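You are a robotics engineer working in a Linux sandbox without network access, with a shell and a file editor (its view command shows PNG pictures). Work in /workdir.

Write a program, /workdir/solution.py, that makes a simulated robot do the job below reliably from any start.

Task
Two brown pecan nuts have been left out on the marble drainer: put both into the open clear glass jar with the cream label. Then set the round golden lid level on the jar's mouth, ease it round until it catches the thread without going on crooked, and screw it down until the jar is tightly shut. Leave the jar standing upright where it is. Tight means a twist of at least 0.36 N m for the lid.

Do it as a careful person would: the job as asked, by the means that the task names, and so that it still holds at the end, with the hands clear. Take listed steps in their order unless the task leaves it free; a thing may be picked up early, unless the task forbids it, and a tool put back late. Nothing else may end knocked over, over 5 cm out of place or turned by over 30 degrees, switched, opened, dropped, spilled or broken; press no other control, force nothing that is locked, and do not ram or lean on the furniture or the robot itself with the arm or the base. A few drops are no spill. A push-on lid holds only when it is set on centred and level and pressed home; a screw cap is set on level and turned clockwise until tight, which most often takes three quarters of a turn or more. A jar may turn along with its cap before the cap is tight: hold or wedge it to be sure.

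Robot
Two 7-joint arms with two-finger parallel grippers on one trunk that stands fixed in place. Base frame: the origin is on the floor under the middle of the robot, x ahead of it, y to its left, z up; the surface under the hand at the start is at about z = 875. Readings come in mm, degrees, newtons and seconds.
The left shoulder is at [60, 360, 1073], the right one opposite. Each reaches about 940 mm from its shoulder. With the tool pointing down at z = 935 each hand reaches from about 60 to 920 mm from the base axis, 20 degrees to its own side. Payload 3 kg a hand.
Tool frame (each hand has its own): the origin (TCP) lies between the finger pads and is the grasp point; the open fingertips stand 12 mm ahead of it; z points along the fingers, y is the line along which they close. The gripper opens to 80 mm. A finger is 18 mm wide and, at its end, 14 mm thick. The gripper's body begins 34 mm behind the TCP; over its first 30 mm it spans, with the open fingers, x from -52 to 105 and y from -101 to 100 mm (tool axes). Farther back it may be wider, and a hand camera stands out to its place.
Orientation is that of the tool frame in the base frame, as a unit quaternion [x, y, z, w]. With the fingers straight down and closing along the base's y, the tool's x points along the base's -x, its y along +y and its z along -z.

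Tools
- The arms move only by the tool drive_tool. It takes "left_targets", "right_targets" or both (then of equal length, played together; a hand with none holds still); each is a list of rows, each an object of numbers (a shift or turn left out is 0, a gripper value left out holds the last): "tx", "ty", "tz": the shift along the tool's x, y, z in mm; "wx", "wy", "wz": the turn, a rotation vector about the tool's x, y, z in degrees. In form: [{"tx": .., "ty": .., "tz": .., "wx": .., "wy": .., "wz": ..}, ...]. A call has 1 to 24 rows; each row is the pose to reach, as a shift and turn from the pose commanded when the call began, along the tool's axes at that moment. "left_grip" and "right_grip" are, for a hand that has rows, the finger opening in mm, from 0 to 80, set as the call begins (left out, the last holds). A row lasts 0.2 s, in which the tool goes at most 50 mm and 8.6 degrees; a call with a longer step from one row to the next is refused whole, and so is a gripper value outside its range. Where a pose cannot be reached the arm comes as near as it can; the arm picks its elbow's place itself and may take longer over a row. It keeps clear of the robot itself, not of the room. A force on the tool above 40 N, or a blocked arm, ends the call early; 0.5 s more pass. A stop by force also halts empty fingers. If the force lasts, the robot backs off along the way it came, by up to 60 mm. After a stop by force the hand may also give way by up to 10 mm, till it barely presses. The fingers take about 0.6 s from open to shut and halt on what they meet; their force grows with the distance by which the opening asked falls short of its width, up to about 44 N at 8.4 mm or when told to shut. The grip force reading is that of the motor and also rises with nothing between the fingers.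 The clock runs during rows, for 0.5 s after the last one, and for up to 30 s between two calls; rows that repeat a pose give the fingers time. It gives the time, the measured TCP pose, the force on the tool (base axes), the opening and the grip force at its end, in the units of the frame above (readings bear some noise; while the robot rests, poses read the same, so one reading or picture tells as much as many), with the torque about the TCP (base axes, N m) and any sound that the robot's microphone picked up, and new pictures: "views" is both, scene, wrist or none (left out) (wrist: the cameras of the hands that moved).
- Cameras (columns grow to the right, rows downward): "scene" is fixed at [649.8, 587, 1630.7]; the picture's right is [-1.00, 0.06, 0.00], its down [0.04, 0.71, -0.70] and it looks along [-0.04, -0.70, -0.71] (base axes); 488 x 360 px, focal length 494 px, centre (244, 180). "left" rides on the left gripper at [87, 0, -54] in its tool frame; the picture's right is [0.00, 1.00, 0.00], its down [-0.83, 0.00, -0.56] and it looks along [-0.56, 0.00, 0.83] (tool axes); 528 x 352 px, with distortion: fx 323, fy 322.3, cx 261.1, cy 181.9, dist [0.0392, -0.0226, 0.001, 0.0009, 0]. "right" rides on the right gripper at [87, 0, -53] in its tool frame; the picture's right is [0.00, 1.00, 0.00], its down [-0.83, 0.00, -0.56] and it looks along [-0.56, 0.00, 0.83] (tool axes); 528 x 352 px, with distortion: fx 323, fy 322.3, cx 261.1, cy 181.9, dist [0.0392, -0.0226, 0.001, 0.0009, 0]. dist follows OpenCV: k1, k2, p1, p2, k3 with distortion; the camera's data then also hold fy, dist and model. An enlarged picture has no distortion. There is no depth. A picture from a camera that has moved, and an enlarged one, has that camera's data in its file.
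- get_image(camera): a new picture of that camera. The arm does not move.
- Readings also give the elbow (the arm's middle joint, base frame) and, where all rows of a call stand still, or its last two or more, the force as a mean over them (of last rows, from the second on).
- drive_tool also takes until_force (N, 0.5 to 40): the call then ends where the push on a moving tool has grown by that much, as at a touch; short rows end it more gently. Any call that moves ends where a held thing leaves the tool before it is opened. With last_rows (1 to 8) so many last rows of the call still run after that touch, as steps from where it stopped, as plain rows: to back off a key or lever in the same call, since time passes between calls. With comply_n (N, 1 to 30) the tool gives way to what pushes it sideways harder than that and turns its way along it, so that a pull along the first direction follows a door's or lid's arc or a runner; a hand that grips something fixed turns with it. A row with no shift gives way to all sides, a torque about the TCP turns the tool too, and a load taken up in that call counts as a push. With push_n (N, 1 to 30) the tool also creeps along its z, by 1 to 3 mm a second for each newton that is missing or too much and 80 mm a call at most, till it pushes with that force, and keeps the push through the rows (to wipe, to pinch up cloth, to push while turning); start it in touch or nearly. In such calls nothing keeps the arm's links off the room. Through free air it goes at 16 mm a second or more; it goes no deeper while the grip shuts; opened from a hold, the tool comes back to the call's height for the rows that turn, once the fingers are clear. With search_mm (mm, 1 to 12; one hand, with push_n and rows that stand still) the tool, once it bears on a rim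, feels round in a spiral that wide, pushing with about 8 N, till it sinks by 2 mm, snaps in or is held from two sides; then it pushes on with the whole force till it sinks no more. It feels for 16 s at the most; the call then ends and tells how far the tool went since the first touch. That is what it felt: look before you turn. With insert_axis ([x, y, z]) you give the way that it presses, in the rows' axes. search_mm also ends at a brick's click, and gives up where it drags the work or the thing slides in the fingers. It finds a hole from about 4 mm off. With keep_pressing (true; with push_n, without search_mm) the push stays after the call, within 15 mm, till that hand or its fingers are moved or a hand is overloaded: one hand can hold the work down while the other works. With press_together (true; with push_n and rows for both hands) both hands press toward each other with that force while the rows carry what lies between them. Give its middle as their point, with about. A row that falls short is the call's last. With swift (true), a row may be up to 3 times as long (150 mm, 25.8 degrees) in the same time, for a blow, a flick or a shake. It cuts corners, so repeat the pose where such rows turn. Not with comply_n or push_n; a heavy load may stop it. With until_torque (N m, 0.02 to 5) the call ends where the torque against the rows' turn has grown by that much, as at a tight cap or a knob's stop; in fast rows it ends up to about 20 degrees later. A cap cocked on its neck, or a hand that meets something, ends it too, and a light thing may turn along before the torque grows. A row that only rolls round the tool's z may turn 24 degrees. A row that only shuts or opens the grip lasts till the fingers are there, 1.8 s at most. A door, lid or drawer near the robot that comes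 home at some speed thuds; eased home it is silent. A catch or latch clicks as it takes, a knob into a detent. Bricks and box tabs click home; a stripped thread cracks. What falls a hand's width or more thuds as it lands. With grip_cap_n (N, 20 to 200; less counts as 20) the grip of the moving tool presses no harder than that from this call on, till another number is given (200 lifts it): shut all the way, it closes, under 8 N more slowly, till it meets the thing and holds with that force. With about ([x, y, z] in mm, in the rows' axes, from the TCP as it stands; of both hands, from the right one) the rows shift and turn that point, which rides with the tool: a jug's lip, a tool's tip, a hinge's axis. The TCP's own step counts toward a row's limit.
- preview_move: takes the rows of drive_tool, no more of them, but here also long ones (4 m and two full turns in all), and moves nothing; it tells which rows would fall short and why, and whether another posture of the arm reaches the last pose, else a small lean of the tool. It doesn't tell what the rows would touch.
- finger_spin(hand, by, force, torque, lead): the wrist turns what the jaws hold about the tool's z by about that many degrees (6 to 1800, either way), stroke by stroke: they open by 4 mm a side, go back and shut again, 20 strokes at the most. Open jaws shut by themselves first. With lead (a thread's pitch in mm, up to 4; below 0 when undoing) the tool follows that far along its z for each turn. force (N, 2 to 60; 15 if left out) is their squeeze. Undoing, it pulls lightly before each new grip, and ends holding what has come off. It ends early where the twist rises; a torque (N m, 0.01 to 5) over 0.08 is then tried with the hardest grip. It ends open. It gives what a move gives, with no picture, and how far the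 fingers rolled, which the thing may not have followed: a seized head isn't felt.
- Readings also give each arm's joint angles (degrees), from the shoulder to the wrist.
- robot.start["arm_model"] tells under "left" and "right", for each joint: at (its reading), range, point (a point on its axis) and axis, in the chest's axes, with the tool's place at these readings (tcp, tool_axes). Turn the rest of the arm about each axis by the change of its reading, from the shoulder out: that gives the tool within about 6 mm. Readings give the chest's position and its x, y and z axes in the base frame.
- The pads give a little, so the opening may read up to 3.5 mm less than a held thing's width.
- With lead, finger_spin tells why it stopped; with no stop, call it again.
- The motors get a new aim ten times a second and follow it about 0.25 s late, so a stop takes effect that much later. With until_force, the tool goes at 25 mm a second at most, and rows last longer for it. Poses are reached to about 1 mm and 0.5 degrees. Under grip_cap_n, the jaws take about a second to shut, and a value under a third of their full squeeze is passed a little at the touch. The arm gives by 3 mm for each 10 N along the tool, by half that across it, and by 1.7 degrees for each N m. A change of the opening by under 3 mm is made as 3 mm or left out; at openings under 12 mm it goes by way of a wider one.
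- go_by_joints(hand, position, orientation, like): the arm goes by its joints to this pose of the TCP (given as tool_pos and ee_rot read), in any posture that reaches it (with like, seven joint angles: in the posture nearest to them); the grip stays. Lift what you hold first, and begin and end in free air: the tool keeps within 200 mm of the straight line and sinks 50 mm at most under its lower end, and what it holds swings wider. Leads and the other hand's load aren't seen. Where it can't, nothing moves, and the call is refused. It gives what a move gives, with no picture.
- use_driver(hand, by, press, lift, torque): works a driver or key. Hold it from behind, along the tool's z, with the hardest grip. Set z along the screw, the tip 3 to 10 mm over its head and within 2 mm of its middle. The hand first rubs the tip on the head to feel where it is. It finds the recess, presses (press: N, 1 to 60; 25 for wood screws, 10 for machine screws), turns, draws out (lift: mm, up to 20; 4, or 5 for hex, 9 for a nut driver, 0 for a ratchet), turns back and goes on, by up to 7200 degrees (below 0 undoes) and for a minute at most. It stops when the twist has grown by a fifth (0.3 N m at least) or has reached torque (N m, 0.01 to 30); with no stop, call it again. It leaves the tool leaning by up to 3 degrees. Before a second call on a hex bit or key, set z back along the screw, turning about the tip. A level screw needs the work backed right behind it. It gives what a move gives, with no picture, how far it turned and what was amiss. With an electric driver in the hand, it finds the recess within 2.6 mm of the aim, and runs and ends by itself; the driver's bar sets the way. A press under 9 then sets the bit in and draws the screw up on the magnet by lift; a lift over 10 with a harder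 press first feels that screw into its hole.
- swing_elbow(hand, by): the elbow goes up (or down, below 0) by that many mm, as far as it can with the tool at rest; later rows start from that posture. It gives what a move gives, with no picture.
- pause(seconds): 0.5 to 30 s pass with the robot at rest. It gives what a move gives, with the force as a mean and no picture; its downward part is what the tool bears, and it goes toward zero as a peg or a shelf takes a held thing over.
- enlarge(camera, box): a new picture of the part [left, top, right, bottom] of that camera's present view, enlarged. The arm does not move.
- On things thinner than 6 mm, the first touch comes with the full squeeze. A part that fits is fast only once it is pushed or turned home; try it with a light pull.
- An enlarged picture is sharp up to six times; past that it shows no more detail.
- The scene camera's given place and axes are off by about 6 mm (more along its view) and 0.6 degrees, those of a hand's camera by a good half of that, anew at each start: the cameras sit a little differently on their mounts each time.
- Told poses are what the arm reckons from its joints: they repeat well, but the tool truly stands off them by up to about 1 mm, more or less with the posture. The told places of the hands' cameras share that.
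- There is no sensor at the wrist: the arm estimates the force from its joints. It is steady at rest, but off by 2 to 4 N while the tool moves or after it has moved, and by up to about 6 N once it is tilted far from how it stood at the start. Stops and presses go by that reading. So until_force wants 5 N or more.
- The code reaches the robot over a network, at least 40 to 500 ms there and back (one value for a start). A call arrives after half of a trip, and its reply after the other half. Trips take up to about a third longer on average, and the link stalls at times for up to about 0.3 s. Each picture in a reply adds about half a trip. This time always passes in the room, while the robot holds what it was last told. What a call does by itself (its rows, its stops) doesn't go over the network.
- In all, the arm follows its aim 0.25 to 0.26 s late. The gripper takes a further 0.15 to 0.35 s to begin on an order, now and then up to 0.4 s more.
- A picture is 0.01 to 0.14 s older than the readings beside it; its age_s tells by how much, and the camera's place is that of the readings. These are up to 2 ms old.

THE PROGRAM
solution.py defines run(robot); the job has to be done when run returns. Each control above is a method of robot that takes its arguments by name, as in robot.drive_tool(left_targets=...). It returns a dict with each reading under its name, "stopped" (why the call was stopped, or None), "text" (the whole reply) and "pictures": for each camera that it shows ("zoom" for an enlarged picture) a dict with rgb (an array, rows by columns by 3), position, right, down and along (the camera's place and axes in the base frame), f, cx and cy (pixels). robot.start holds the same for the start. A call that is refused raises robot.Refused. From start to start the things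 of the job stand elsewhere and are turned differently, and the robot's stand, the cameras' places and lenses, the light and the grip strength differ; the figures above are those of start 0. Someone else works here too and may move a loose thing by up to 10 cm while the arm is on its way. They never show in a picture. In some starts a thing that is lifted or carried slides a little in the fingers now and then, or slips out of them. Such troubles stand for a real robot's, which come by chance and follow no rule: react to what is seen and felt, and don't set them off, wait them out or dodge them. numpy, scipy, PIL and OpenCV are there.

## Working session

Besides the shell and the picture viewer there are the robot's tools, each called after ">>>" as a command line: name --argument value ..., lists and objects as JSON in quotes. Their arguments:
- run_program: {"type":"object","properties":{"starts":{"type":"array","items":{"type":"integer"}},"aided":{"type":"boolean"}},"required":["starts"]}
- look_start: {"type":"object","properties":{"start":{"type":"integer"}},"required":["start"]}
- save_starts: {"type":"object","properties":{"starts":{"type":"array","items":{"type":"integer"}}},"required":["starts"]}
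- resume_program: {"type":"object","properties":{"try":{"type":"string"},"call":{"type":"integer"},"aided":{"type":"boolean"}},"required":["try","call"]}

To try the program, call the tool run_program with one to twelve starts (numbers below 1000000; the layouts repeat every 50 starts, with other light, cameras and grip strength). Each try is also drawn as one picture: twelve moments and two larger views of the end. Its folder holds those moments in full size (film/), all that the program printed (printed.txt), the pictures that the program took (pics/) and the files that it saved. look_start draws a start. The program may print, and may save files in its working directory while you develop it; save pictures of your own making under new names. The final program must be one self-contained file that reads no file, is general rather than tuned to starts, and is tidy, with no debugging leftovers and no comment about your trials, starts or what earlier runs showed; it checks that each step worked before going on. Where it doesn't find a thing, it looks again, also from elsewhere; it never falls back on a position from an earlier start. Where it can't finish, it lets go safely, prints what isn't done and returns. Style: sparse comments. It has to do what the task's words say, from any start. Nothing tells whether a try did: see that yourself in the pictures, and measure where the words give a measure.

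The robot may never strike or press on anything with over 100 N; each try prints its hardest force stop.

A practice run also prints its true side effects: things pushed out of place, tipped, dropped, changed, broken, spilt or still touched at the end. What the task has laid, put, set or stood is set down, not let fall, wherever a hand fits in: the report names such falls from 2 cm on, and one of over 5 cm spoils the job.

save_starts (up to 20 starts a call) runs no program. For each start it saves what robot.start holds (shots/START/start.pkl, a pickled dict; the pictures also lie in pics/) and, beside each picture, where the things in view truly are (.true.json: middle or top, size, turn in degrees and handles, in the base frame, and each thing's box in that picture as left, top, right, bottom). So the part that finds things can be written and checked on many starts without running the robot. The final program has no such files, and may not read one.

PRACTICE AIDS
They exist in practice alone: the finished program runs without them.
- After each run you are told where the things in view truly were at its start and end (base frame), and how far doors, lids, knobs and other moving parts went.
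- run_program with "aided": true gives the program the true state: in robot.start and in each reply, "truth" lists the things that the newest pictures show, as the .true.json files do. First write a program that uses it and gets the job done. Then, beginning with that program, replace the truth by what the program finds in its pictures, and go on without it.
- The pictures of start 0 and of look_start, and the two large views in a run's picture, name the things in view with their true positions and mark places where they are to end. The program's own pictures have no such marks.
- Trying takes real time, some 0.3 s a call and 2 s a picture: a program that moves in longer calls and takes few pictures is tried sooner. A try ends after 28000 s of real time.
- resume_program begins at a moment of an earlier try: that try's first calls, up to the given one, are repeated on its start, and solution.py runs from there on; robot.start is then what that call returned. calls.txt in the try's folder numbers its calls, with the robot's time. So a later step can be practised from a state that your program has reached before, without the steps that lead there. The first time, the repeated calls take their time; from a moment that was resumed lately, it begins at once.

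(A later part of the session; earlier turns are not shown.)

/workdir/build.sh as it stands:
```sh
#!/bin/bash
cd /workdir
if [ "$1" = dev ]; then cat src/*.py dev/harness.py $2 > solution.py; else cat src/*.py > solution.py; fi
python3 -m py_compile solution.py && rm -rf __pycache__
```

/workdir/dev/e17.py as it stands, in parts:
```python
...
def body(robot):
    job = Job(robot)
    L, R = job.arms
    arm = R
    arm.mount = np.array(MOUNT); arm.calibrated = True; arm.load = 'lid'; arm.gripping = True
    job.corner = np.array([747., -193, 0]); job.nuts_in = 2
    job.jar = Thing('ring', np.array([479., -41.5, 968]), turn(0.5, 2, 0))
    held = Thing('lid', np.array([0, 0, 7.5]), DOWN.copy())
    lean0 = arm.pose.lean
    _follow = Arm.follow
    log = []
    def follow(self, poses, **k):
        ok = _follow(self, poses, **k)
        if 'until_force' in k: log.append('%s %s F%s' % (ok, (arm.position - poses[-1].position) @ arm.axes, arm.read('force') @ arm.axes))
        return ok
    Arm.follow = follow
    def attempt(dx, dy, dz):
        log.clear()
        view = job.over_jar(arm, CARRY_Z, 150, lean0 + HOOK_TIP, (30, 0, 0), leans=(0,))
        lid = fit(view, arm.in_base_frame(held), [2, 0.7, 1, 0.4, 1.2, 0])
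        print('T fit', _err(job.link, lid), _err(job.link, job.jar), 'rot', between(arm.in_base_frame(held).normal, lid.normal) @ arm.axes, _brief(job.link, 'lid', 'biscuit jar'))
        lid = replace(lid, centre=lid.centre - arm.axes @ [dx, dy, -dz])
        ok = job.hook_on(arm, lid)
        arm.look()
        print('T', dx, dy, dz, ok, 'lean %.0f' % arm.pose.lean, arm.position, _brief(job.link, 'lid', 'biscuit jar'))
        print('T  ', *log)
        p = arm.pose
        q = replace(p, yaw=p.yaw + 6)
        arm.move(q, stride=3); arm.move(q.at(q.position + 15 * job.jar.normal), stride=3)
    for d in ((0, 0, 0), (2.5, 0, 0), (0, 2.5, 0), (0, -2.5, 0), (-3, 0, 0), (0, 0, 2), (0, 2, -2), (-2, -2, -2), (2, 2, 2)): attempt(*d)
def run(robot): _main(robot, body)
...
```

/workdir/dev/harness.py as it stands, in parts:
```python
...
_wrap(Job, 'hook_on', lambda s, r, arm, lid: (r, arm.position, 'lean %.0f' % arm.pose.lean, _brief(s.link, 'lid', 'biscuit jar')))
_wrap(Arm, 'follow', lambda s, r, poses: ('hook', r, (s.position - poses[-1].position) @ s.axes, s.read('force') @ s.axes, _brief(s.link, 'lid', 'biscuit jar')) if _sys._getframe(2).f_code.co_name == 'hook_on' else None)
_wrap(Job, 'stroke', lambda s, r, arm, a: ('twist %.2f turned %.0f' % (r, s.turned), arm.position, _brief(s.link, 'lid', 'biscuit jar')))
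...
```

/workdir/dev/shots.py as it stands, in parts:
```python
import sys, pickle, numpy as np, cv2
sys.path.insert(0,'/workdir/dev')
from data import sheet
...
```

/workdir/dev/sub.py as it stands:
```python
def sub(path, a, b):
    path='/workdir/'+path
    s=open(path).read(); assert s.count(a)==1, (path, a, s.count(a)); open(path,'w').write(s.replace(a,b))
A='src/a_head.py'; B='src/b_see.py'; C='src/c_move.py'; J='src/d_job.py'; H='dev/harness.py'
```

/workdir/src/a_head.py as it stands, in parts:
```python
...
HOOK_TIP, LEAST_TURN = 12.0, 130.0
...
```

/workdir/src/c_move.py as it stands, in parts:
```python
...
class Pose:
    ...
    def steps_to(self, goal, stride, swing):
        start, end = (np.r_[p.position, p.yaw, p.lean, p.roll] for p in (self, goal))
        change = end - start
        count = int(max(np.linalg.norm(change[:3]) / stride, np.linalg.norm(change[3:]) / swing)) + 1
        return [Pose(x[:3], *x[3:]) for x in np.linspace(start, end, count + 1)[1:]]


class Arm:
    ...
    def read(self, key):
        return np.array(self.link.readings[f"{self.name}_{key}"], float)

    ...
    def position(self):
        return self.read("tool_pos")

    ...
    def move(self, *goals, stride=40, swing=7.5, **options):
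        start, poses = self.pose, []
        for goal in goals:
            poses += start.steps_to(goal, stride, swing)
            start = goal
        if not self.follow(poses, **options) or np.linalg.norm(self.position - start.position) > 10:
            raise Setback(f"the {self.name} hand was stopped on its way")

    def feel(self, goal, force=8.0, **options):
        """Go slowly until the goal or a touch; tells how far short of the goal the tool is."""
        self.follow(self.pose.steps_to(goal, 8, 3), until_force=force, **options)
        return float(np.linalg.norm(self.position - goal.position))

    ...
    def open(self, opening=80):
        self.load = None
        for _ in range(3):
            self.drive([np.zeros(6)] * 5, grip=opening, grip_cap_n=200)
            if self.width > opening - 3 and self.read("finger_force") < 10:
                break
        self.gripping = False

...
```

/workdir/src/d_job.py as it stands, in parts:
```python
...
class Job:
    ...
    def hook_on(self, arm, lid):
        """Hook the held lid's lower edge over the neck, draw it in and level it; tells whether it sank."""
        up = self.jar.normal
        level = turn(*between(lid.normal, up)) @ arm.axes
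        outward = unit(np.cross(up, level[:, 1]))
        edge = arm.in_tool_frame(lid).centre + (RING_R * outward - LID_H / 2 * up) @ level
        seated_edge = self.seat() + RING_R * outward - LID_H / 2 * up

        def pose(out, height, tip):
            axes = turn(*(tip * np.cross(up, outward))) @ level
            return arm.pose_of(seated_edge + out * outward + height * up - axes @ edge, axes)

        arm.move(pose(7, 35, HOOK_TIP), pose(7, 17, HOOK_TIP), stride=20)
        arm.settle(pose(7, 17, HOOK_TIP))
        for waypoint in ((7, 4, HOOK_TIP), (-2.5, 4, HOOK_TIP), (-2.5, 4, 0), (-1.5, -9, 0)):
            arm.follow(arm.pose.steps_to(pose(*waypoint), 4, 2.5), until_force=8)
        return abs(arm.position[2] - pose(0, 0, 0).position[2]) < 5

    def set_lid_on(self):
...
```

```bash
cd /workdir && cat > /tmp/ed.py <<'EOF'
import sys; sys.path.insert(0,'/workdir/dev')
from sub import *
sub(J,'''        for waypoint in ((7, 4, HOOK_TIP), (-2.5, 4, HOOK_TIP), (-2.5, 4, 0), (-1.5, -9, 0)):
            arm.follow(arm.pose.steps_to(pose(*waypoint), 4, 2.5), until_force=8)
        return abs(arm.position[2] - pose(0, 0, 0).position[2]) < 5
''','''        # The touch of the tipped lid on the rim tells how far it has slid in the fingers.
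        arm.feel(pose(7, -6, HOOK_TIP), force=6)
        slid = (arm.position - pose(7, 1.5, HOOK_TIP).position) @ up
        if not -4 < slid < 6:
            return False
        arm.move(pose(7, slid + 5, HOOK_TIP), stride=4)
        for out, height, tip in ((-2.5, 5, HOOK_TIP), (-2.5, 5, 0), (-1.5, -9, 0)):
            arm.follow(arm.pose.steps_to(pose(out, height + slid, tip), 4, 2.5), until_force=8)
        return abs((arm.position - pose(0, slid, 0).position) @ up) < 4
''')
sub(H,"if _sys._getframe(2).f_code.co_name == 'hook_on' else None)","if 'hook_on' in (_sys._getframe(2).f_code.co_name, _sys._getframe(4).f_code.co_name) else None)")
EOF
python3 /tmp/ed.py
python3 - <<'EOF'
s=open('/workdir/dev/e17.py').read()
a=s.index("    _follow = Arm.follow"); b=s.index("    def attempt")
s=s[:a]+s[b:]
s=s.replace("        log.clear()\n","").replace("        print('T  ', *log)\n","").replace("print('T fit'","print(' fit'")
s=s.replace("((0, 0, 0), (2.5, 0, 0), (0, 2.5, 0), (0, -2.5, 0), (-3, 0, 0), (0, 0, 2), (0, 2, -2), (-2, -2, -2), (2, 2, 2))","((0, 0, 0), (-2, 0, -4), (0, 2, 0), (0, -2, 0), (2.5, 0, 0), (0, 1.5, -3), (-2, -1.5, -2), (1, 1, 2))")
open('/workdir/dev/e17.py','w').write(s)
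EOF
./build.sh dev dev/e17.py
```

```text
(no output)
```

>>> resume_program --try "023_start19" --call 72 --aided true

```text
start 19: the program ran to its end; ended at 257 s after 104 calls; force stops 0; side effects: biscuit jar/cap is still touched; picture: runs/033_start19/film.png
truly, at the start (base frame, mm): pecan nut middle [513.0, -136.0, 887.0], turned 126.0 degrees; biscuit jar middle [478.0, -42.0, 930.0], turned 59.0 degrees; pecan nut middle [498.0, 103.0, 887.0], turned -16.0 degrees; sink tap middle [744.0, -512.0, 1176.0], turned to 0.0 degrees (shut 0.0, open 120.0); spare wall tap middle [789.0, 56.0, 1162.0], turned to 0.0 degrees (shut 0.0, open 120.0); dish sponge middle [798.0, 185.0, 913.0]; lid middle [650.0, -20.0, 882.0], turned -90.0 degrees; dish soap bottle middle [854.0, 71.0, 967.0], turned -80.0 degrees; sponge caddy middle [805.0, 175.0, 896.0], turned -86.0 degrees
truly, at the end (base frame, mm): pecan nut middle [489.0, -31.0, 890.0], turned 52.0 degrees; biscuit jar middle [478.0, -34.0, 930.0], turned 107.0 degrees; pecan nut middle [458.0, -34.0, 892.0], turned 109.0 degrees; lid middle [478.0, -32.0, 998.0], turned -75.0 degrees; front right burner knob middle [320.0, 497.0, 878.0], turned to 0.0 degrees (shut 0.0, open 160.0); front right pan grate middle [465.0, 539.0, 886.0], turned -90.0 degrees; back right burner knob middle [320.0, 582.0, 878.0], turned to 0.0 degrees (shut 0.0, open 160.0); blue sink cloth middle [805.0, -66.0, 877.0], its own corners [[766.0, 69.0, 876.0], [746.0, -190.0, 876.0], [750.0, -191.0, 878.0], [776.0, 65.0, 881.0]], 51% lying open; front right burner cap middle [465.0, 539.0, 887.0], turned -90.0 degrees; spare wall tap middle [789.0, 56.0, 1162.0], turned to 0.0 degrees (shut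 0.0, open 120.0); oven knob middle [320.0, 665.0, 878.0], turned to 0.0 degrees (shut 0.0, open 170.0); dish soap bottle middle [854.0, 71.0, 967.0], turned -80.0 degrees; dish sponge middle [798.0, 185.0, 913.0]; sponge caddy middle [805.0, 175.0, 896.0], turned -86.0 degrees; back left burner knob middle [320.0, 747.0, 878.0], turned to 0.0 degrees (shut 0.0, open 160.0)
truly, parts that move: sink tap turns from 0 (shut) to 120 (open) degrees: 0 at the start, 0 to 0 on the way, 0 at the end; spare wall tap turns from 0 (shut) to 120 (open) degrees: 0 at the start, 0 to 0 on the way, 0 at the end; front right burner knob turns from 0 (shut) to 160 (open) degrees: 0 at the start, 0 to 0 on the way, 0 at the end; back right burner knob turns from 0 (shut) to 160 (open) degrees: 0 at the start, 0 to 0 on the way, 0 at the end; oven knob turns from 0 (shut) to 170 (open) degrees: 0 at the start, 0 to 0 on the way, 0 at the end; back left burner knob turns from 0 (shut) to 160 (open) degrees: 0 at the start, 0 to 0 on the way, 0 at the end
T 0 0 0 True lean 2 [478.1 -40.5 990.8] lid(478,-41,984 y-90 t2) bis(477,-40,931 y59 t2)
T -2 0 -4 False lean 4 [476.3 -39.  995.9] lid(476,-39,989 y-90 t12) bis(475,-39,932 y65 t2)
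T 0 2 0 False lean 4 [477.9 -34.6 999. ] lid(478,-35,992 y-88 t6) bis(476,-35,931 y73 t3)
T 0 -2 0 True lean 1 [477.5 -29.5 990.8] lid(478,-30,984 y-87 t3) bis(475,-31,931 y78 t3)
T 2.5 0 0 True lean 2 [478.5 -31.1 990.3] lid(479,-32,984 y-87 t3) bis(476,-32,931 y83 t3)
T 0 1.5 -3 False lean 2 [477.2 -31.2 990.7] lid(478,-32,984 y-81 t3) bis(476,-32,931 y89 t2)
T -2 -1.5 -2 True lean 2 [477.  -28.4 990.4] lid(478,-29,984 y-81 t2) bis(477,-30,931 y95 t2)
T 1 1 2 True lean 1 [476.4 -30.2 993.6] lid(478,-31,984 y-81 t2) bis(476,-32,931 y101 t2)
seat tries 8 cpu 3.1 wall 351
```

```bash
cd /workdir && grep -v "drive_tool\|look r" runs/033_start19/log.txt | cut -c1-200
```

```text
 fit lid[0.2 0.8 0.4](0.35) ring[-0.2  0.6](0.75) rot [ 0.   0.5 -0. ] lid(453,-26,1024 y-90 t12) bis(478,-42,930 y59 t2)
   follow hook True [ 0.5 -0.3  0.2] [0.8 0.5 0.9] lid(489,-46,1005 y-91 t15) bis(478,-42,930 y59 t2)
   follow hook False [-2.  -0.2 -7. ] [ 0.9  1.4 -0.6] lid(488,-46,990 y-91 t15) bis(478,-42,930 y59 t2)
   feel lid [-0.1  0.3  7.3] lid(488,-46,990 y-91 t15) bis(478,-42,930 y59 t2)
   follow hook True [-0.3  0.3 -0.5] [ 2.7 -0.7 -0.5] lid(480,-42,994 y-91 t15) bis(477,-41,931 y59 t1)
   follow hook True [-0.  -0.5  0.5] [3.1 0.3 1. ] lid(478,-40,987 y-90 t4) bis(477,-41,931 y59 t1)
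   follow hook False [ -0.3  -0.1 -10.3] [2.3 0.6 0. ] lid(478,-41,984 y-90 t2) bis(477,-40,931 y59 t2)
   hook_on True [478.1 -40.5 990.8] lean 2 lid(478,-41,984 y-90 t2) bis(477,-40,931 y59 t2)
T 0 0 0 True lean 2 [478.1 -40.5 990.8] lid(478,-41,984 y-90 t2) bis(477,-40,931 y59 t2)
 fit lid[ 0.4  1.  -0. ](0.33) ring[ 1.  -0.1](0.79) rot [0.  0.4 0. ] lid(453,-27,1024 y-90 t12) bis(476,-41,931 y64 t3)
   follow hook True [0.3 0.7 0.6] [ 0.8 -1.7 -0.8] lid(485,-46,1003 y-90 t14) bis(476,-41,931 y64 t3)
   follow hook True [ 0.3 -0.9  0.1] [0.3 0.6 1.2] lid(486,-45,1003 y-90 t14) bis(476,-41,931 y64 t3)
   follow hook True [-0.1  0.1  0. ] [ 0.8 -0.3  1.6] lid(485,-46,1004 y-90 t14) bis(476,-41,931 y64 t3)
   follow hook False [-2.   0.  -7.7] [ 0.9 -1.  -0.6] lid(484,-45,989 y-91 t19) bis(476,-42,931 y64 t4)
   feel lid [-0.   0.1  8. ] lid(484,-45,989 y-91 t19) bis(476,-42,931 y64 t4)
   follow hook True [ 0.2 -0.9 -0.7] [ 0.9 -0.1 -0.3] lid(477,-40,993 y-91 t20) bis(474,-39,932 y65 t2)
   follow hook False [ 0.4 -0.7 -4.1] [1.4 1.2 0.7] lid(476,-40,990 y-90 t12) bis(474,-39,932 y66 t2)
   follow hook False [ -0.6  -1.7 -17.4] [ 2.  -1.  -1.1] lid(476,-39,989 y-90 t12) bis(475,-39,932 y65 t2)
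   hook_on False [476.3 -39.  995.9] lean 4 lid(476,-39,989 y-90 t12) bis(475,-39,932 y65 t2)
T -2 0 -4 False lean 4 [476.3 -39.  995.9] lid(476,-39,989 y-90 t12) bis(475,-39,932 y65 t2)
 fit lid[-0.2 -0.1 -1. ](0.35) ring[0.9 0.7](0.86) rot [ 0.  -0.5 -0. ] lid(453,-26,1025 y-89 t17) bis(476,-37,931 y71 t3)
   follow hook True [ 0.5 -0.  -0.1] [ 0.1 -0.3  0.7] lid(487,-42,1008 y-89 t18) bis(476,-37,931 y71 t3)
   follow hook False [-0.6 -0.2 -4.7] [ 0.7 -0.6  0.5] lid(487,-41,990 y-90 t18) bis(477,-37,931 y71 t3)
   feel lid [0.6 0.1 4.7] lid(487,-41,990 y-90 t18) bis(477,-37,931 y71 t3)
   follow hook True [ 0.3 -0.3 -1.9] [ 2.8 -1.8 -2.4] lid(479,-37,995 y-89 t18) bis(475,-35,932 y73 t2)
   follow hook False [ 2.  -1.8 -6.3] [ 0.9 -0.3  1.3] lid(479,-35,993 y-89 t9) bis(476,-35,931 y73 t3)
   follow hook False [ -0.   -1.7 -19.2] [ 2.9 -0.8  0.4] lid(478,-35,992 y-88 t6) bis(476,-35,931 y73 t3)
   hook_on False [477.9 -34.6 999. ] lean 4 lid(478,-35,992 y-88 t6) bis(476,-35,931 y73 t3)
T 0 2 0 False lean 4 [477.9 -34.6 999. ] lid(478,-35,992 y-88 t6) bis(476,-35,931 y73 t3)
 fit lid[-0.3  0.9 -0.6](0.35) ring[0.6 0.3](0.79) rot [ 0. -0. -0.] lid(453,-21,1024 y-89 t15) bis(476,-34,930 y78 t3)
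   follow hook True [ 0.6  0.  -0.3] [-0.4  0.2 -0.5] lid(489,-36,1007 y-89 t16) bis(476,-34,930 y78 t3)
   follow hook True [ 0.3 -0.2 -0.2] [-0.7 -0.2  0.1] lid(489,-36,1007 y-89 t16) bis(476,-34,930 y78 t3)
   follow hook False [-1.2  0.3 -3.8] [ 0.7 -0.7 -1. ] lid(487,-36,988 y-89 t18) bis(477,-33,930 y78 t3)
   feel lid [-0.3  0.   4. ] lid(487,-36,988 y-89 t18) bis(477,-33,930 y78 t3)
   follow hook True [ 0.5 -0.2 -0.7] [2.7 0.3 1.5] lid(481,-32,992 y-89 t17) bis(476,-32,931 y78 t4)
   follow hook True [-0.4  0.2  0.1] [ 3.2  0.7 -1.7] lid(477,-30,985 y-87 t4) bis(475,-32,931 y78 t3)
   follow hook False [ -0.6  -0.5 -12.5] [ 3.3 -0.4 -1.4] lid(478,-30,984 y-87 t3) bis(475,-31,931 y78 t3)
   hook_on True [477.5 -29.5 990.8] lean 1 lid(478,-30,984 y-87 t3) bis(475,-31,931 y78 t3)
T 0 -2 0 True lean 1 [477.5 -29.5 990.8] lid(478,-30,984 y-87 t3) bis(475,-31,931 y78 t3)
 fit lid[-0.5  0.5 -0.5](0.32) ring[ 0.4 -0.3](0.78) rot [ 0.   0.2 -0. ] lid(453,-19,1024 y-88 t13) bis(477,-31,930 y83 t3)
   follow hook False [-1.1  0.2 -5. ] [ 1.3 -0.1 -0.5] lid(490,-37,988 y-88 t16) bis(477,-32,930 y83 t3)
   feel lid [ 0.1 -0.1  5.1] lid(490,-37,988 y-88 t16) bis(477,-32,930 y83 t3)
   follow hook True [ 0.3 -0.7 -0.4] [ 1.8 -0.5  0.2] lid(483,-31,992 y-88 t16) bis(477,-31,930 y83 t3)
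   follow hook True [-0.2 -0.2  0.3] [ 1.4  0.  -0.7] lid(479,-30,986 y-87 t5) bis(477,-31,930 y83 t3)
   follow hook False [ -0.7   1.  -11.2] [ 0.2 -0.2 -0.2] lid(479,-32,984 y-87 t3) bis(476,-32,931 y83 t3)
   hook_on True [478.5 -31.1 990.3] lean 2 lid(479,-32,984 y-87 t3) bis(476,-32,931 y83 t3)
T 2.5 0 0 True lean 2 [478.5 -31.1 990.3] lid(479,-32,984 y-87 t3) bis(476,-32,931 y83 t3)
 fit lid[-0.4  1.1 -0.3](0.33) ring[-0.4 -0.3](0.74) rot [-0.   0.3  0. ] lid(454,-16,1025 y-88 t14) bis(479,-32,930 y88 t2)
   follow hook False [-1.5 -0.1 -7.1] [-0.   1.   0.3] lid(488,-37,987 y-84 t21) bis(479,-33,930 y88 t2)
   feel lid [0.4 0.1 7.2] lid(488,-37,987 y-84 t21) bis(479,-33,930 y88 t2)
   follow hook True [ 0.3 -0.6 -0.8] [ 1.1  0.4 -0.8] lid(480,-33,992 y-84 t20) bis(477,-32,931 y89 t1)
   follow hook True [-1.  -0.3 -0.1] [ 3.2 -1.1 -1.5] lid(478,-31,985 y-81 t3) bis(477,-32,931 y89 t1)
   follow hook False [ -1.1  -0.1 -13.1] [ 2.5 -0.5 -1. ] lid(478,-32,984 y-81 t3) bis(476,-32,931 y89 t3)
   hook_on False [477.2 -31.2 990.7] lean 2 lid(478,-32,984 y-81 t3) bis(476,-32,931 y89 t3)
T 0 1.5 -3 False lean 2 [477.2 -31.2 990.7] lid(478,-32,984 y-81 t3) bis(476,-32,931 y89 t2)
 fit lid[-0.   0.5  0.3](0.33) ring[-0.5 -0.3](0.75) rot [ 0.   0.5 -0. ] lid(455,-17,1024 y-82 t12) bis(479,-33,930 y94 t2)
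   follow hook True [-0.1 -0.   0. ] [ 0.2 -0.   0. ] lid(488,-34,1005 y-83 t14) bis(479,-33,930 y94 t2)
   follow hook False [-0.9  0.2 -8.3] [ 0.7  0.6 -0.2] lid(488,-35,990 y-82 t14) bis(479,-33,930 y94 t2)
   feel lid [ 1.1 -0.4  8.3] lid(488,-35,990 y-82 t14) bis(479,-33,930 y94 t2)
   follow hook True [ 0.4  0.2 -0.1] [ 1.5 -1.5  0.2] lid(480,-30,994 y-83 t14) bis(478,-31,931 y95 t2)
   follow hook True [-0.3 -0.3 -0.3] [ 2.2 -0.4 -0.2] lid(477,-29,987 y-81 t3) bis(477,-31,931 y95 t2)
   follow hook False [ -0.1  -0.2 -10.8] [ 2.7 -0.3 -0.9] lid(478,-29,984 y-81 t2) bis(477,-30,931 y95 t2)
   hook_on True [477.  -28.4 990.4] lean 2 lid(478,-29,984 y-81 t2) bis(477,-30,931 y95 t2)
T -2 -1.5 -2 True lean 2 [477.  -28.4 990.4] lid(478,-29,984 y-81 t2) bis(477,-30,931 y95 t2)
 fit lid[ 1.2 -0.6  1.4](0.32) ring[-1.3  0.5](0.76) rot [ 0.1  0.  -0. ] lid(455,-18,1022 y-82 t12) bis(479,-33,930 y101 t2)
   follow hook True [ 0.2  0.5 -0.1] [-0.1  0.3  0.4] lid(488,-38,1006 y-82 t14) bis(479,-33,930 y101 t2)
   follow hook False [-2.5 -0.9 -5.9] [ 0.9  0.4 -0.3] lid(487,-36,989 y-82 t14) bis(479,-32,930 y101 t2)
   feel lid [-0.3  1.5  6.3] lid(487,-36,989 y-82 t14) bis(479,-32,930 y101 t2)
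   follow hook True [ 0.4 -0.1  0.7] [ 3.4 -0.7 -0.6] lid(480,-33,992 y-82 t14) bis(478,-32,931 y101 t1)
   follow hook True [-0.2 -0.1 -0.6] [2.5 0.3 1.1] lid(477,-31,987 y-81 t3) bis(478,-32,931 y101 t1)
   follow hook False [ -0.4  -0.4 -11.8] [ 2.6 -0.3  0.4] lid(478,-31,984 y-81 t2) bis(476,-32,931 y101 t2)
   hook_on True [476.4 -30.2 993.6] lean 1 lid(478,-31,984 y-81 t2) bis(476,-32,931 y101 t2)
T 1 1 2 True lean 1 [476.4 -30.2 993.6] lid(478,-31,984 y-81 t2) bis(476,-32,931 y101 t2)
```

```bash
cd /workdir; ls; cat build.sh; wc -l src/*.py; cat src/a_head.py
```

```text
build.sh
dev
pics
runs
shots
show_truth.py
solution.py
src
start0
#!/bin/bash
cd /workdir
if [ "$1" = dev ]; then cat src/*.py dev/harness.py $2 > solution.py; else cat src/*.py > solution.py; fi
python3 -m py_compile solution.py && rm -rf __pycache__
  106 src/a_head.py
  280 src/b_see.py
  204 src/c_move.py
  464 src/d_job.py
 1054 total
"""Put two pecan nuts into the glass jar, then set its lid on and screw it tight."""
from dataclasses import dataclass, replace
from functools import lru_cache
from itertools import product

import cv2
import numpy as np
from scipy.ndimage import gaussian_filter1d, map_coordinates
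from scipy.optimize import least_squares
from scipy.spatial.transform import Rotation

# Lengths are in mm, angles in degrees, forces in N and torques in N m.
TABLE_Z = 875.0
JAR_R, JAR_H = 40.0, 108.0
RING_R, RING_H = 32.2, 93.0
LID_R, LID_H, LID_BEVEL = 34.0, 15.0, 0.35
NUT_AXES = np.array([20.0, 11.0, 12.5])
RIM_Z = TABLE_Z + JAR_H
SEATED_Z = RIM_Z - 1.0
CARRY_Z = RIM_Z + 42.0
HOLD_Z = TABLE_Z + 80.0
COUNTER = ((360.0, 900.0), (-420.0, 420.0))
HOOK_TIP, LEAST_TURN = 12.0, 130.0
TIGHT, FIRM = 0.45, 0.62

# Measured from the cloth's front corner on the sink's side.
DRAINER = ((-335.0, 115.0), (-108.0, 495.0))
CLOTH = ((0, 115), (0, 265), (0, 881))
FIXTURES = [  # x range, y range, z range
    ((118, 400), (-900, 900), (0, 2000)),  # wall
    ((14, 102), (300, 440), (0, 918)),  # caddy
    ((33, 65), (328, 434), (0, 949)),  # sponge
    ((79, 135), (236, 292), (0, 1061)),  # soap bottle
    ((29, 160), (226, 262), (1025, 1140)),  # tap spout
    ((11, 160), (214, 284), (1135, 1200)),  # tap handle
    ((-30, 160), (-365, -275), (1130, 1400)),  # sink tap
    ((-130, 160), (-345, -295), (1290, 1400)),  # its spout
]

# The hand as boxes in the tool frame, without its fingers.
HAND = [
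    ((-21, 21), (-101, 101), (-55, -34)),
    ((-31, 31), (-101, 101), (-105, -55)),
    ((-52, -28), (-17, 17), (-85, -45)),
    ((30, 108), (-21, 21), (-95, -48)),
    ((-45, 45), (-105, 105), (-170, -105)),
    ((-50, 50), (-50, 50), (-270, -170)),
]
UPRIGHT_JOINTS = [0, -25, 0, 122, 0, 83, 0]
SIDEWAYS_JOINTS = [46, 20, 8, 138, -125, 79, -20]
LOOKOUTS = [  # x, y toward the arm's own side, z, inward turn
    (450, 0, 1230, 0), (460, 200, 1200, 35), (550, 230, 1160, 85), (520, 20, 1130, 0), (560, -60, 1180, 150)]
CAMERA = np.array([87.0, 0.0, -54.0])
FINGERTIP = 12.0
REACH = 700.0

UP = np.array([0.0, 0.0, 1.0])
DOWN = np.diag([-1.0, 1.0, -1.0])


class Setback(Exception):
    """A step did not work out."""


def turn(*vector):
    return Rotation.from_rotvec(vector, degrees=True).as_matrix()


def unit(vectors):
    return vectors / np.linalg.norm(vectors, axis=-1, keepdims=True)


def circle(count):
    angles = np.linspace(0, 2 * np.pi, count, endpoint=False)
    return np.stack([np.cos(angles), np.sin(angles), 0 * angles], axis=1)


def between(a, b):
    """The least turn that takes direction a to direction b, as a rotation vector."""
    return Rotation.align_vectors([b], [a])[0].as_rotvec(degrees=True)


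def apart(a, b):
    return float(np.hypot(a[0] - b[0], a[1] - b[1]))


def at_height(point, z):
    return np.array([point[0], point[1], z])


def finger_boxes(opening):
    half = opening / 2
    return [box for side in (1, -1) for box in (
        ((-9, 9), sorted((side * half, side * (half + 14))), (-6, FINGERTIP)),
        ((-11, 11), sorted((side * half, side * (half + 27))), (-34, -6)))]


@lru_cache(maxsize=None)
def surface(*ranges):
    grid = np.stack(np.meshgrid(*(np.linspace(a, b, 2 + int((b - a) / 12)) for a, b in ranges)), -1)
    points = grid.reshape(-1, 3)
    return points[np.any((points == points.min(axis=0)) | (points == points.max(axis=0)), axis=1)]


def box_points(boxes):
    return np.vstack([surface(*map(tuple, box)) for box in boxes])
```

```bash
cd /workdir; cat src/b_see.py
```

```text
# ---------------------------------------------------------------- pictures

def plane(area, z, step):
    x, y = np.meshgrid(np.arange(*area[0], step), np.arange(*area[1], step), indexing="ij")
    return np.stack([x, y, np.full(x.shape, z)], axis=-1).astype(float)


def sample(image, pixels):
    return map_coordinates(image, [pixels[..., 1], pixels[..., 0]], order=1, mode="nearest")


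class View:
    """A hand camera's picture, with colour maps measured against the marble."""

    def __init__(self, picture, mount, own_parts=()):
        self.told_position = np.array(picture["position"], float)
        self.told_axes = np.array([picture[k] for k in ("right", "down", "along")], float).T
        self.focal = np.array([picture["f"], picture.get("fy", picture["f"])], float)
        self.middle = np.array([picture["cx"], picture["cy"]], float)
        self.dist = np.array(picture.get("dist", np.zeros(5)), float)
        self.size = np.array(picture["rgb"].shape[1::-1])
        self.correct(mount)
        self.hidden = np.zeros(picture["rgb"].shape[:2], np.uint8)
        for points in own_parts:
            cv2.fillConvexPoly(self.hidden, cv2.convexHull(self.project(points).astype(np.int32)), 1)
        self.hidden = cv2.dilate(self.hidden, np.ones((9, 9)))
        log = np.log(cv2.GaussianBlur(picture["rgb"].astype(np.float32), (0, 0), 0.8) + 6)
        maps = [log[..., 0] - log[..., 1], log[..., 1] - log[..., 2], log.mean(axis=2)]
        marble = self.project(plane(((480, 760), (-200, 200)), TABLE_Z, 4))
        marble = marble[self.shows(marble)]
        self.red, self.gold, self.light = (
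            m - np.median(sample(m, marble) if len(marble) > 200 else m) for m in maps)

    def correct(self, mount):
        self.position = self.told_position + self.told_axes @ mount[:3]
        self.axes = self.told_axes @ turn(*mount[3:])

    def project(self, points):
        local = (points - self.position) @ self.axes
        depth = np.maximum(local[..., 2], 1e-3)
        x, y = (np.clip(local[..., i] / depth, -1.3, 1.3) for i in (0, 1))
        k1, k2, p1, p2, k3 = self.dist
        r2 = x * x + y * y
        gain = 1 + r2 * (k1 + r2 * (k2 + r2 * k3))
        bent = [x * gain + 2 * p1 * x * y + p2 * (r2 + 2 * x * x),
                y * gain + 2 * p2 * x * y + p1 * (r2 + 2 * y * y)]
        return np.stack(bent, axis=-1) * self.focal + self.middle

    def scale(self, points):
        return self.focal[0] / np.maximum((points - self.position) @ self.axes[:, 2], 20)

    def shows(self, pixels):
        inside = np.all((pixels >= 0) & (pixels <= self.size - 1), axis=-1)
        return inside & (sample(self.hidden, pixels) == 0)

    def from_above(self, image, points):
        pixels = self.project(points).astype(np.float32)
        return cv2.remap(image.astype(np.float32), pixels, None, cv2.INTER_LINEAR)

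    def nut_colour(self):
        return (self.red > 0.13) & (self.red > 0.6 * self.gold) & (self.light < -0.25)

    def lid_colour(self):
        return (self.gold > 0.36) & (self.gold > 1.5 * self.red)


@dataclass
class Thing:
    """A nut, the lid, the jar's gold ring, or the cap (lid and ring together).

    seen is the share of the outline that was found in the picture.
    """
    kind: str
    centre: np.ndarray
    axes: np.ndarray
    seen: float = 0.0

    @property
    def yaw(self):
        return float(np.degrees(np.arctan2(self.axes[1, 0], self.axes[0, 0])))

    @property
    def normal(self):
        return self.axes[:, 2]

    def moved(self, change):
        return replace(self, centre=self.centre + self.axes @ change[:3], axes=self.axes @ turn(*change[3:6]))

    def outline(self, eye):
        """Points of the thing, in its own frame, that make its outline for this eye."""
        eye = (eye - self.centre) @ self.axes
        around = circle(72)
        if self.kind == "ring":
            return RING_R * around
        if self.kind != "nut":
            radius, top = LID_R - LID_BEVEL, LID_H / 2 - LID_BEVEL
            foot = -top if self.kind == "lid" else TABLE_Z + RING_H - 1 - SEATED_Z
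            return radius * around + np.outer(np.where(around @ eye > radius, foot, top), UP)
        eye = eye / NUT_AXES
        across = unit(np.cross(eye, [0.3, 0.5, 0.1]))
        frame = np.array([across, unit(np.cross(eye, across)), unit(eye)])
        near = 1 / np.linalg.norm(eye)
        return (np.sqrt(1 - near ** 2) * around + near * UP) @ frame * NUT_AXES


class Trace:
    """The edge pixels found within reach of a thing's expected outline."""

    def __init__(self, view, thing, reach):
        local = thing.outline(view.position)
        points = thing.centre + local @ thing.axes.T
        pixels = view.project(points)
        steps = np.roll(pixels, -1, axis=0) - np.roll(pixels, 1, axis=0)
        normals = unit(steps[:, ::-1] * [1, -1] + 1e-9)
        normals *= np.sign(np.sum(normals * (pixels - view.project(thing.centre)), axis=1))[:, None]
        scale = view.scale(points)[:, None]
        pitch, pad = 0.25, 18
        offsets = np.arange(-reach / pitch - pad, reach / pitch + pad + 1) * pitch
        rays = pixels[:, None] + normals[:, None] * (offsets * scale)[..., None]
        profile = sample(view.red if thing.kind == "nut" else view.gold, rays)
        profile = gaussian_filter1d(profile, 3.0, axis=1)
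        if thing.kind == "ring":
            inner, outer = np.roll(profile, pad, axis=1), np.roll(profile, -pad, axis=1)
            strength = profile - np.maximum(inner, outer)
            response = np.where(strength > 0.05, profile - (inner + outer) / 2, 0)
        else:
            strength = np.roll(profile, 8, axis=1) - np.roll(profile, -8, axis=1)
            response = np.roll(profile, 4, axis=1) - np.roll(profile, -4, axis=1)
        response, strength, offsets = response[:, pad:-pad], strength[:, pad:-pad], offsets[pad:-pad]
        best = np.argmax(response, axis=1)
        rows = np.arange(len(best))
        weights = np.maximum(response - 0.6 * response[rows, best][:, None], 0)
        weights *= np.abs(offsets - offsets[best][:, None]) < 2.5
        shift = (weights @ offsets) / (weights.sum(axis=1) + 1e-9)
        good = strength[rows, best] > (0.09 if thing.kind in ("ring", "nut") else 0.2)
        good &= view.shows(rays).all(axis=1) & (best > 0) & (best < len(offsets) - 1)
        good &= np.linalg.norm(steps, axis=1) < 9 * scale[:, 0]
        self.view, self.count = view, len(local)
        self.local, self.normals, self.scale = local[good], normals[good], scale[good, 0]
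        self.pixels = (pixels + normals * shift[:, None] * scale)[good]

    def misfit(self, thing):
        expected = self.view.project(thing.centre + self.local @ thing.axes.T)
        return np.sum((self.pixels - expected) * self.normals, axis=1) / self.scale


def fit(view, guess, freedom, reaches=(7, 4, 3)):
    """Fit a thing to its outline; freedom is its likely shift and turn about its own axes."""
    freedom = np.r_[freedom, {"ring": 0.1, "nut": 0.6}.get(guess.kind, 0.3)]
    state = np.zeros(7)
    for reach in reaches:
        trace = Trace(view, guess.moved(state * freedom), reach)
        if len(trace.local) < 10:
            return replace(guess, seen=0.0)

        def misfit(x):
            return trace.misfit(guess.moved(x * freedom)) - x[6] * freedom[6]

        state = least_squares(lambda x: np.r_[soften(misfit(x) / 0.6), x], state, max_nfev=12).x
    seen = np.sum(np.abs(misfit(state)) < 0.6 + 0.7 / trace.scale) / trace.count
    return replace(guess.moved(state * freedom), seen=seen)


def soften(errors):
    return np.sign(errors) * np.sqrt(2 * np.log1p(errors ** 2 / 2))


def peaks(score, points, count, spacing):
    score = score.copy()
    for _ in range(count):
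        index = np.unravel_index(np.argmax(score), score.shape)
        yield score[index], points[index]
        score[np.linalg.norm(points - points[index], axis=-1) < spacing] = -np.inf


def around(centre, radius):
    return [(c - radius, c + radius) for c in centre[:2]]


def find_ring(view, area):
    step = 1.5
    points = plane(area, TABLE_Z + RING_H, step)
    gold = cv2.GaussianBlur(view.from_above(view.gold, points), (0, 0), 0.7)

    def at(offset):
        return np.roll(gold, -np.round(offset[:2] / step).astype(int), axis=(0, 1))

    score = sum(np.clip(at(RING_R * e) - np.maximum(at(25 * e), at(39.5 * e)), -0.05, 0.2)
                for e in circle(24)) / 24
    rings = [fit(view, Thing("ring", point, np.eye(3)), [8, 8, 2, 1, 1, 0])
             for value, point in peaks(score, points, 2, 20) if value > 0.04]
    return max((r for r in rings if r.seen > 0.55), key=lambda r: r.seen, default=None)


def find_lid(view, area):
    step = 2.0
    points = plane(area, TABLE_Z + LID_H / 2, step)
    colour = view.from_above(view.lid_colour(), points)
    radii = np.linalg.norm(plane(((-54, 55), (-54, 55)), 0, step), axis=-1)
    inside, outside = radii < 31, (radii > 44) & (radii < 54)
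    score = cv2.filter2D(colour, -1, inside / inside.sum() - outside / outside.sum())
    lids = [fit(view, Thing("lid", point, np.eye(3)), [8, 8, 1, 0.5, 0.5, 0], (10, 5, 3))
            for value, point in peaks(score, points, 2, 30) if value > 0.45]
    return max((lid for lid in lids if lid.seen > 0.45), key=lambda lid: lid.seen, default=None)


def find_cap(view, area):
    """The lid on the jar, found by the far half of its top."""
    step = 2.0
    points = plane(area, SEATED_Z + LID_H / 2, step)
    colour = view.from_above(view.lid_colour(), points)
    offsets = plane(((-46, 47), (-46, 47)), 0, step)
    radii = np.linalg.norm(offsets, axis=-1)
    inside = radii < 32
    outside = (radii > 36) & (radii < 46) & (offsets @ unit(at_height(view.axes[:, 2], 0)) > -5)
    score = cv2.filter2D(colour, -1, inside / inside.sum() - outside / outside.sum())
    caps = [fit(view, Thing("cap", at_height(point, SEATED_Z), np.eye(3)), [6, 6, 1, 0.3, 0.3, 0], (6, 4, 2))
            for value, point in peaks(score, points, 2, 15) if value > 0.45]
    return max((cap for cap in caps if cap.seen > 0.5), key=lambda cap: cap.seen, default=None)


def find_nuts(view, area):
    step = 1.5
    points = plane(area, TABLE_Z + NUT_AXES[2], step)
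    colour = (view.from_above(view.nut_colour(), points) > 0.5).astype(np.uint8)
    count, labels = cv2.connectedComponents(cv2.morphologyEx(colour, cv2.MORPH_OPEN, np.ones((3, 3))))
    nuts = []
    for label in range(1, count):
        blob = points[labels == label]
        steepness = unit(view.position - blob.mean(axis=0))[2]
        if not 250 < len(blob) * step ** 2 < 1900 or steepness < 0.42:
            continue
        length = np.linalg.eigh(np.cov(blob[:, :2].T))[1][:, 1]
        yaw = np.degrees(np.arctan2(length[1], length[0]))
        nut = max((fit(view, Thing("nut", blob.mean(axis=0), turn(0, 0, yaw + extra)),
                       [8, 8, 0.5, 0, 0, 40]) for extra in (0, 60, -60)), key=lambda n: n.seen)
        if nut.seen > 0.66:
            nuts.append(nut)
    return nuts


def find_cloth_corner(view):
    step = 2.0
    points = plane(((600, 950), (-400, 300)), TABLE_Z + 2, step)
    blue = (view.red + view.gold < -0.25) & (view.light < 0.15) & (view.hidden == 0)
    blue = (view.from_above(blue, points) > 0.5).astype(np.uint8)
    count, labels = cv2.connectedComponents(cv2.morphologyEx(blue, cv2.MORPH_OPEN, np.ones((3, 3))))
    if count < 2:
        return None
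    cloth = labels == 1 + np.argmax(np.bincount(labels.ravel())[1:])
    columns = np.flatnonzero(cloth.any(axis=0))
    front = points[np.argmax(cloth[:, columns], axis=0), columns]
    if not 240 < len(columns) * step < 300:
        return None
    end = front[-1, 1]
    return np.array([np.median(front[:, 0]) - 9.5, end - 259, 0.0])


def calibrate(views, ring):
    """Find a camera's true mount, and the ring's pose, from views of the ring from several sides."""
    freedom = np.array([3, 3, 3, 0.3, 0.3, 0.3, 10, 10, 0.3, 1.5, 1.5, 0])
    ring = Thing("ring", np.r_[ring.centre[:2], TABLE_Z + RING_H], np.eye(3))
    state = np.zeros(12)

    def apply(x):
        for view in views:
            view.correct(x[:6] * freedom[:6])
        return ring.moved(x[6:] * freedom[6:])

    def misfit(x):
        moved = apply(x)
        return np.concatenate([trace.misfit(moved) for trace in traces])

    traces = [Trace(view, find_ring(view, around(ring.centre, 70)) or ring, 3) for view in views]
    state = least_squares(lambda x: np.r_[misfit(x), x], state).x
    state = least_squares(lambda x: np.r_[soften(misfit(x) / 0.6), x], state).x
    seen = np.sum(np.abs(misfit(state)) < 0.9) / sum(trace.count for trace in traces)
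    return state[:6] * freedom[:6], replace(apply(state), seen=seen)
```

```bash
cd /workdir; cat src/c_move.py
```

```text
# ---------------------------------------------------------------- arms

@dataclass
class Pose:
    """A tool pose: fingers down, turned by yaw, then leant toward the camera's side."""
    position: np.ndarray
    yaw: float = 0.0
    lean: float = 0.0
    roll: float = 0.0

    @property
    def axes(self):
        return turn(0, 0, self.yaw) @ turn(self.roll, 0, 0) @ turn(0, -self.lean, 0) @ DOWN

    def at(self, position):
        return replace(self, position=np.array(position, float))

    def at_z(self, z):
        return self.at(at_height(self.position, z))

    def tips_at(self, z):
        lean = np.radians(self.lean)
        return self.at_z(z + FINGERTIP * np.cos(lean) + 9 * abs(np.sin(lean)))

    def back(self, distance):
        return self.at(self.position - distance * self.axes[:, 2])

    def back_to(self, z):
        return self.back((self.position[2] - z) / self.axes[2, 2])

    def place(self, points):
        return self.position + points @ self.axes.T

    def steps_to(self, goal, stride, swing):
        start, end = (np.r_[p.position, p.yaw, p.lean, p.roll] for p in (self, goal))
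        change = end - start
        count = int(max(np.linalg.norm(change[:3]) / stride, np.linalg.norm(change[3:]) / swing)) + 1
        return [Pose(x[:3], *x[3:]) for x in np.linspace(start, end, count + 1)[1:]]


class Arm:
    def __init__(self, link, name):
        self.link, self.name = link, name
        self.side = 1 if name == "left" else -1
        self.mount = np.zeros(6)
        self.calibrated = False
        self.gripping = False
        self.load = None

    def read(self, key):
        return np.array(self.link.readings[f"{self.name}_{key}"], float)

    @property
    def position(self):
        return self.read("tool_pos")

    @property
    def axes(self):
        return Rotation.from_quat(self.read("ee_rot")).as_matrix()

    @property
    def width(self):
        return float(self.read("grip_width"))

    @property
    def pose(self):
        return self.pose_of(self.position, self.axes)

    @property
    def sideways(self):
        return self.pose.lean < -60

    @property
    def swivel(self):
        return abs(self.read("joint angles")[2])

    @property
    def twist(self):
        return self.read("wrist_torque")[2]

    def pose_of(self, position, axes):
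        yaw, roll, pitch = Rotation.from_matrix(axes @ DOWN).as_euler("ZXY", degrees=True)
        middle = -75 * self.side
        return Pose(position, (yaw - middle + 180) % 360 - 180 + middle, -pitch, roll)

    def in_tool_frame(self, thing):
        return replace(thing, centre=(thing.centre - self.position) @ self.axes, axes=self.axes.T @ thing.axes)

    def in_base_frame(self, thing):
        return replace(thing, centre=self.position + self.axes @ thing.centre, axes=self.axes @ thing.axes)

    def yaw_range(self, position):
        """The yaws that the last joint allows here, with some room to spare."""
        bearing = np.degrees(np.arctan2(position[1] - 360 * self.side, position[0] - 60))
        return sorted(bearing - self.side * limit for limit in (-92, 184))

    def stretch(self, pose):
        """How far the wrist would be from the shoulder."""
        way = (pose.position - [60, 360 * self.side, 1073]) @ pose.axes
        return np.hypot(np.hypot(way[0], way[1]) - 88, way[2] - 207)

    def reaches(self, pose):
        low, high = self.yaw_range(pose.position)
        return low <= pose.yaw <= high and self.stretch(pose) < REACH

    def drive(self, rows, grip=None, **options):
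        """Play rows of shifts and turns; tells whether they ran to their end."""
        names = ("tx", "ty", "tz", "wx", "wy", "wz")
        options[f"{self.name}_targets"] = [dict(zip(names, map(float, row))) for row in rows]
        if grip is not None:
            options[f"{self.name}_grip"] = float(grip)
        stopped = self.link.call("drive_tool", **options)["stopped"]
        if self.load and (self.width < 10 or "left the tool" in str(stopped)):
            load, self.load = self.load, None
            raise Setback(f"the {load} slipped out of the fingers")
        return not stopped

    def follow(self, poses, **options):
        while poses:
            now, poses = poses[:20], poses[20:]
            position, axes = self.position, self.axes
            rows = [np.r_[(p.position - position) @ axes,
                          Rotation.from_matrix(axes.T @ p.axes).as_rotvec(degrees=True)] for p in now]
            if not self.drive(rows if poses else rows + rows[-1:], **options):
                return False
        return True

    def move(self, *goals, stride=40, swing=7.5, **options):
        start, poses = self.pose, []
        for goal in goals:
            poses += start.steps_to(goal, stride, swing)
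            start = goal
        if not self.follow(poses, **options) or np.linalg.norm(self.position - start.position) > 10:
            raise Setback(f"the {self.name} hand was stopped on its way")

    def feel(self, goal, force=8.0, **options):
        """Go slowly until the goal or a touch; tells how far short of the goal the tool is."""
        self.follow(self.pose.steps_to(goal, 8, 3), until_force=force, **options)
        return float(np.linalg.norm(self.position - goal.position))

    def settle(self, goal, tolerance=0.6):
        for _ in range(3):
            if np.linalg.norm(self.position - goal.position) > tolerance:
                self.move(goal, stride=15)

    def change_posture(self, goal, joints):
        self.link.call("go_by_joints", hand=self.name, position=goal.position.tolist(),
                       orientation=Rotation.from_matrix(goal.axes).as_quat().tolist(), like=joints)
        if np.linalg.norm(self.position - goal.position) > 10:
            raise Setback(f"the {self.name} arm did not reach its new posture")

    def shut(self, force):
        self.gripping = True
        self.drive([np.zeros(6)] * 8, grip=0, grip_cap_n=force)

    def open(self, opening=80):
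        self.load = None
        for _ in range(3):
            self.drive([np.zeros(6)] * 5, grip=opening, grip_cap_n=200)
            if self.width > opening - 3 and self.read("finger_force") < 10:
                break
        self.gripping = False

    def look(self):
        picture = self.link.call("get_image", camera=self.name)["pictures"][self.name]
        boxes = finger_boxes(round(self.width))
        fingers = [self.position + box_points(boxes[i:i + 2]) @ self.axes.T for i in (0, 2)]
        return View(picture, self.mount, fingers)


class Link:
    """The robot's controls, and its newest readings."""

    def __init__(self, robot):
        self.robot, self.readings = robot, dict(robot.start)

    def call(self, name, **arguments):
        try:
            reply = getattr(self.robot, name)(**arguments)
        except self.robot.Refused as refusal:
            raise Setback(f"{name} was refused: {refusal}") from None
        self.readings.update(reply)
        return reply


def block(x_range, y_range, z_range, radius=0.0):
    ranges = np.array([x_range, y_range, z_range], float)
    return ranges.mean(axis=1), np.ptp(ranges, axis=1) / 2, radius


def column(centre, radius, top):
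    return block([centre[0]] * 2, [centre[1]] * 2, (0, top), radius)


def clearance(points, blocks):
    least = np.inf
    for middle, half, radius in blocks:
        out = np.abs(points - middle) - half
        flat = np.hypot(*np.maximum(out[:, :2], 0).T) + np.minimum(out[:, :2].max(axis=1), 0) - radius
        gaps = np.where((flat > 0) & (out[:, 2] > 0), np.hypot(flat, out[:, 2]), np.maximum(flat, out[:, 2]))
        least = min(least, gaps.min())
    return least
```

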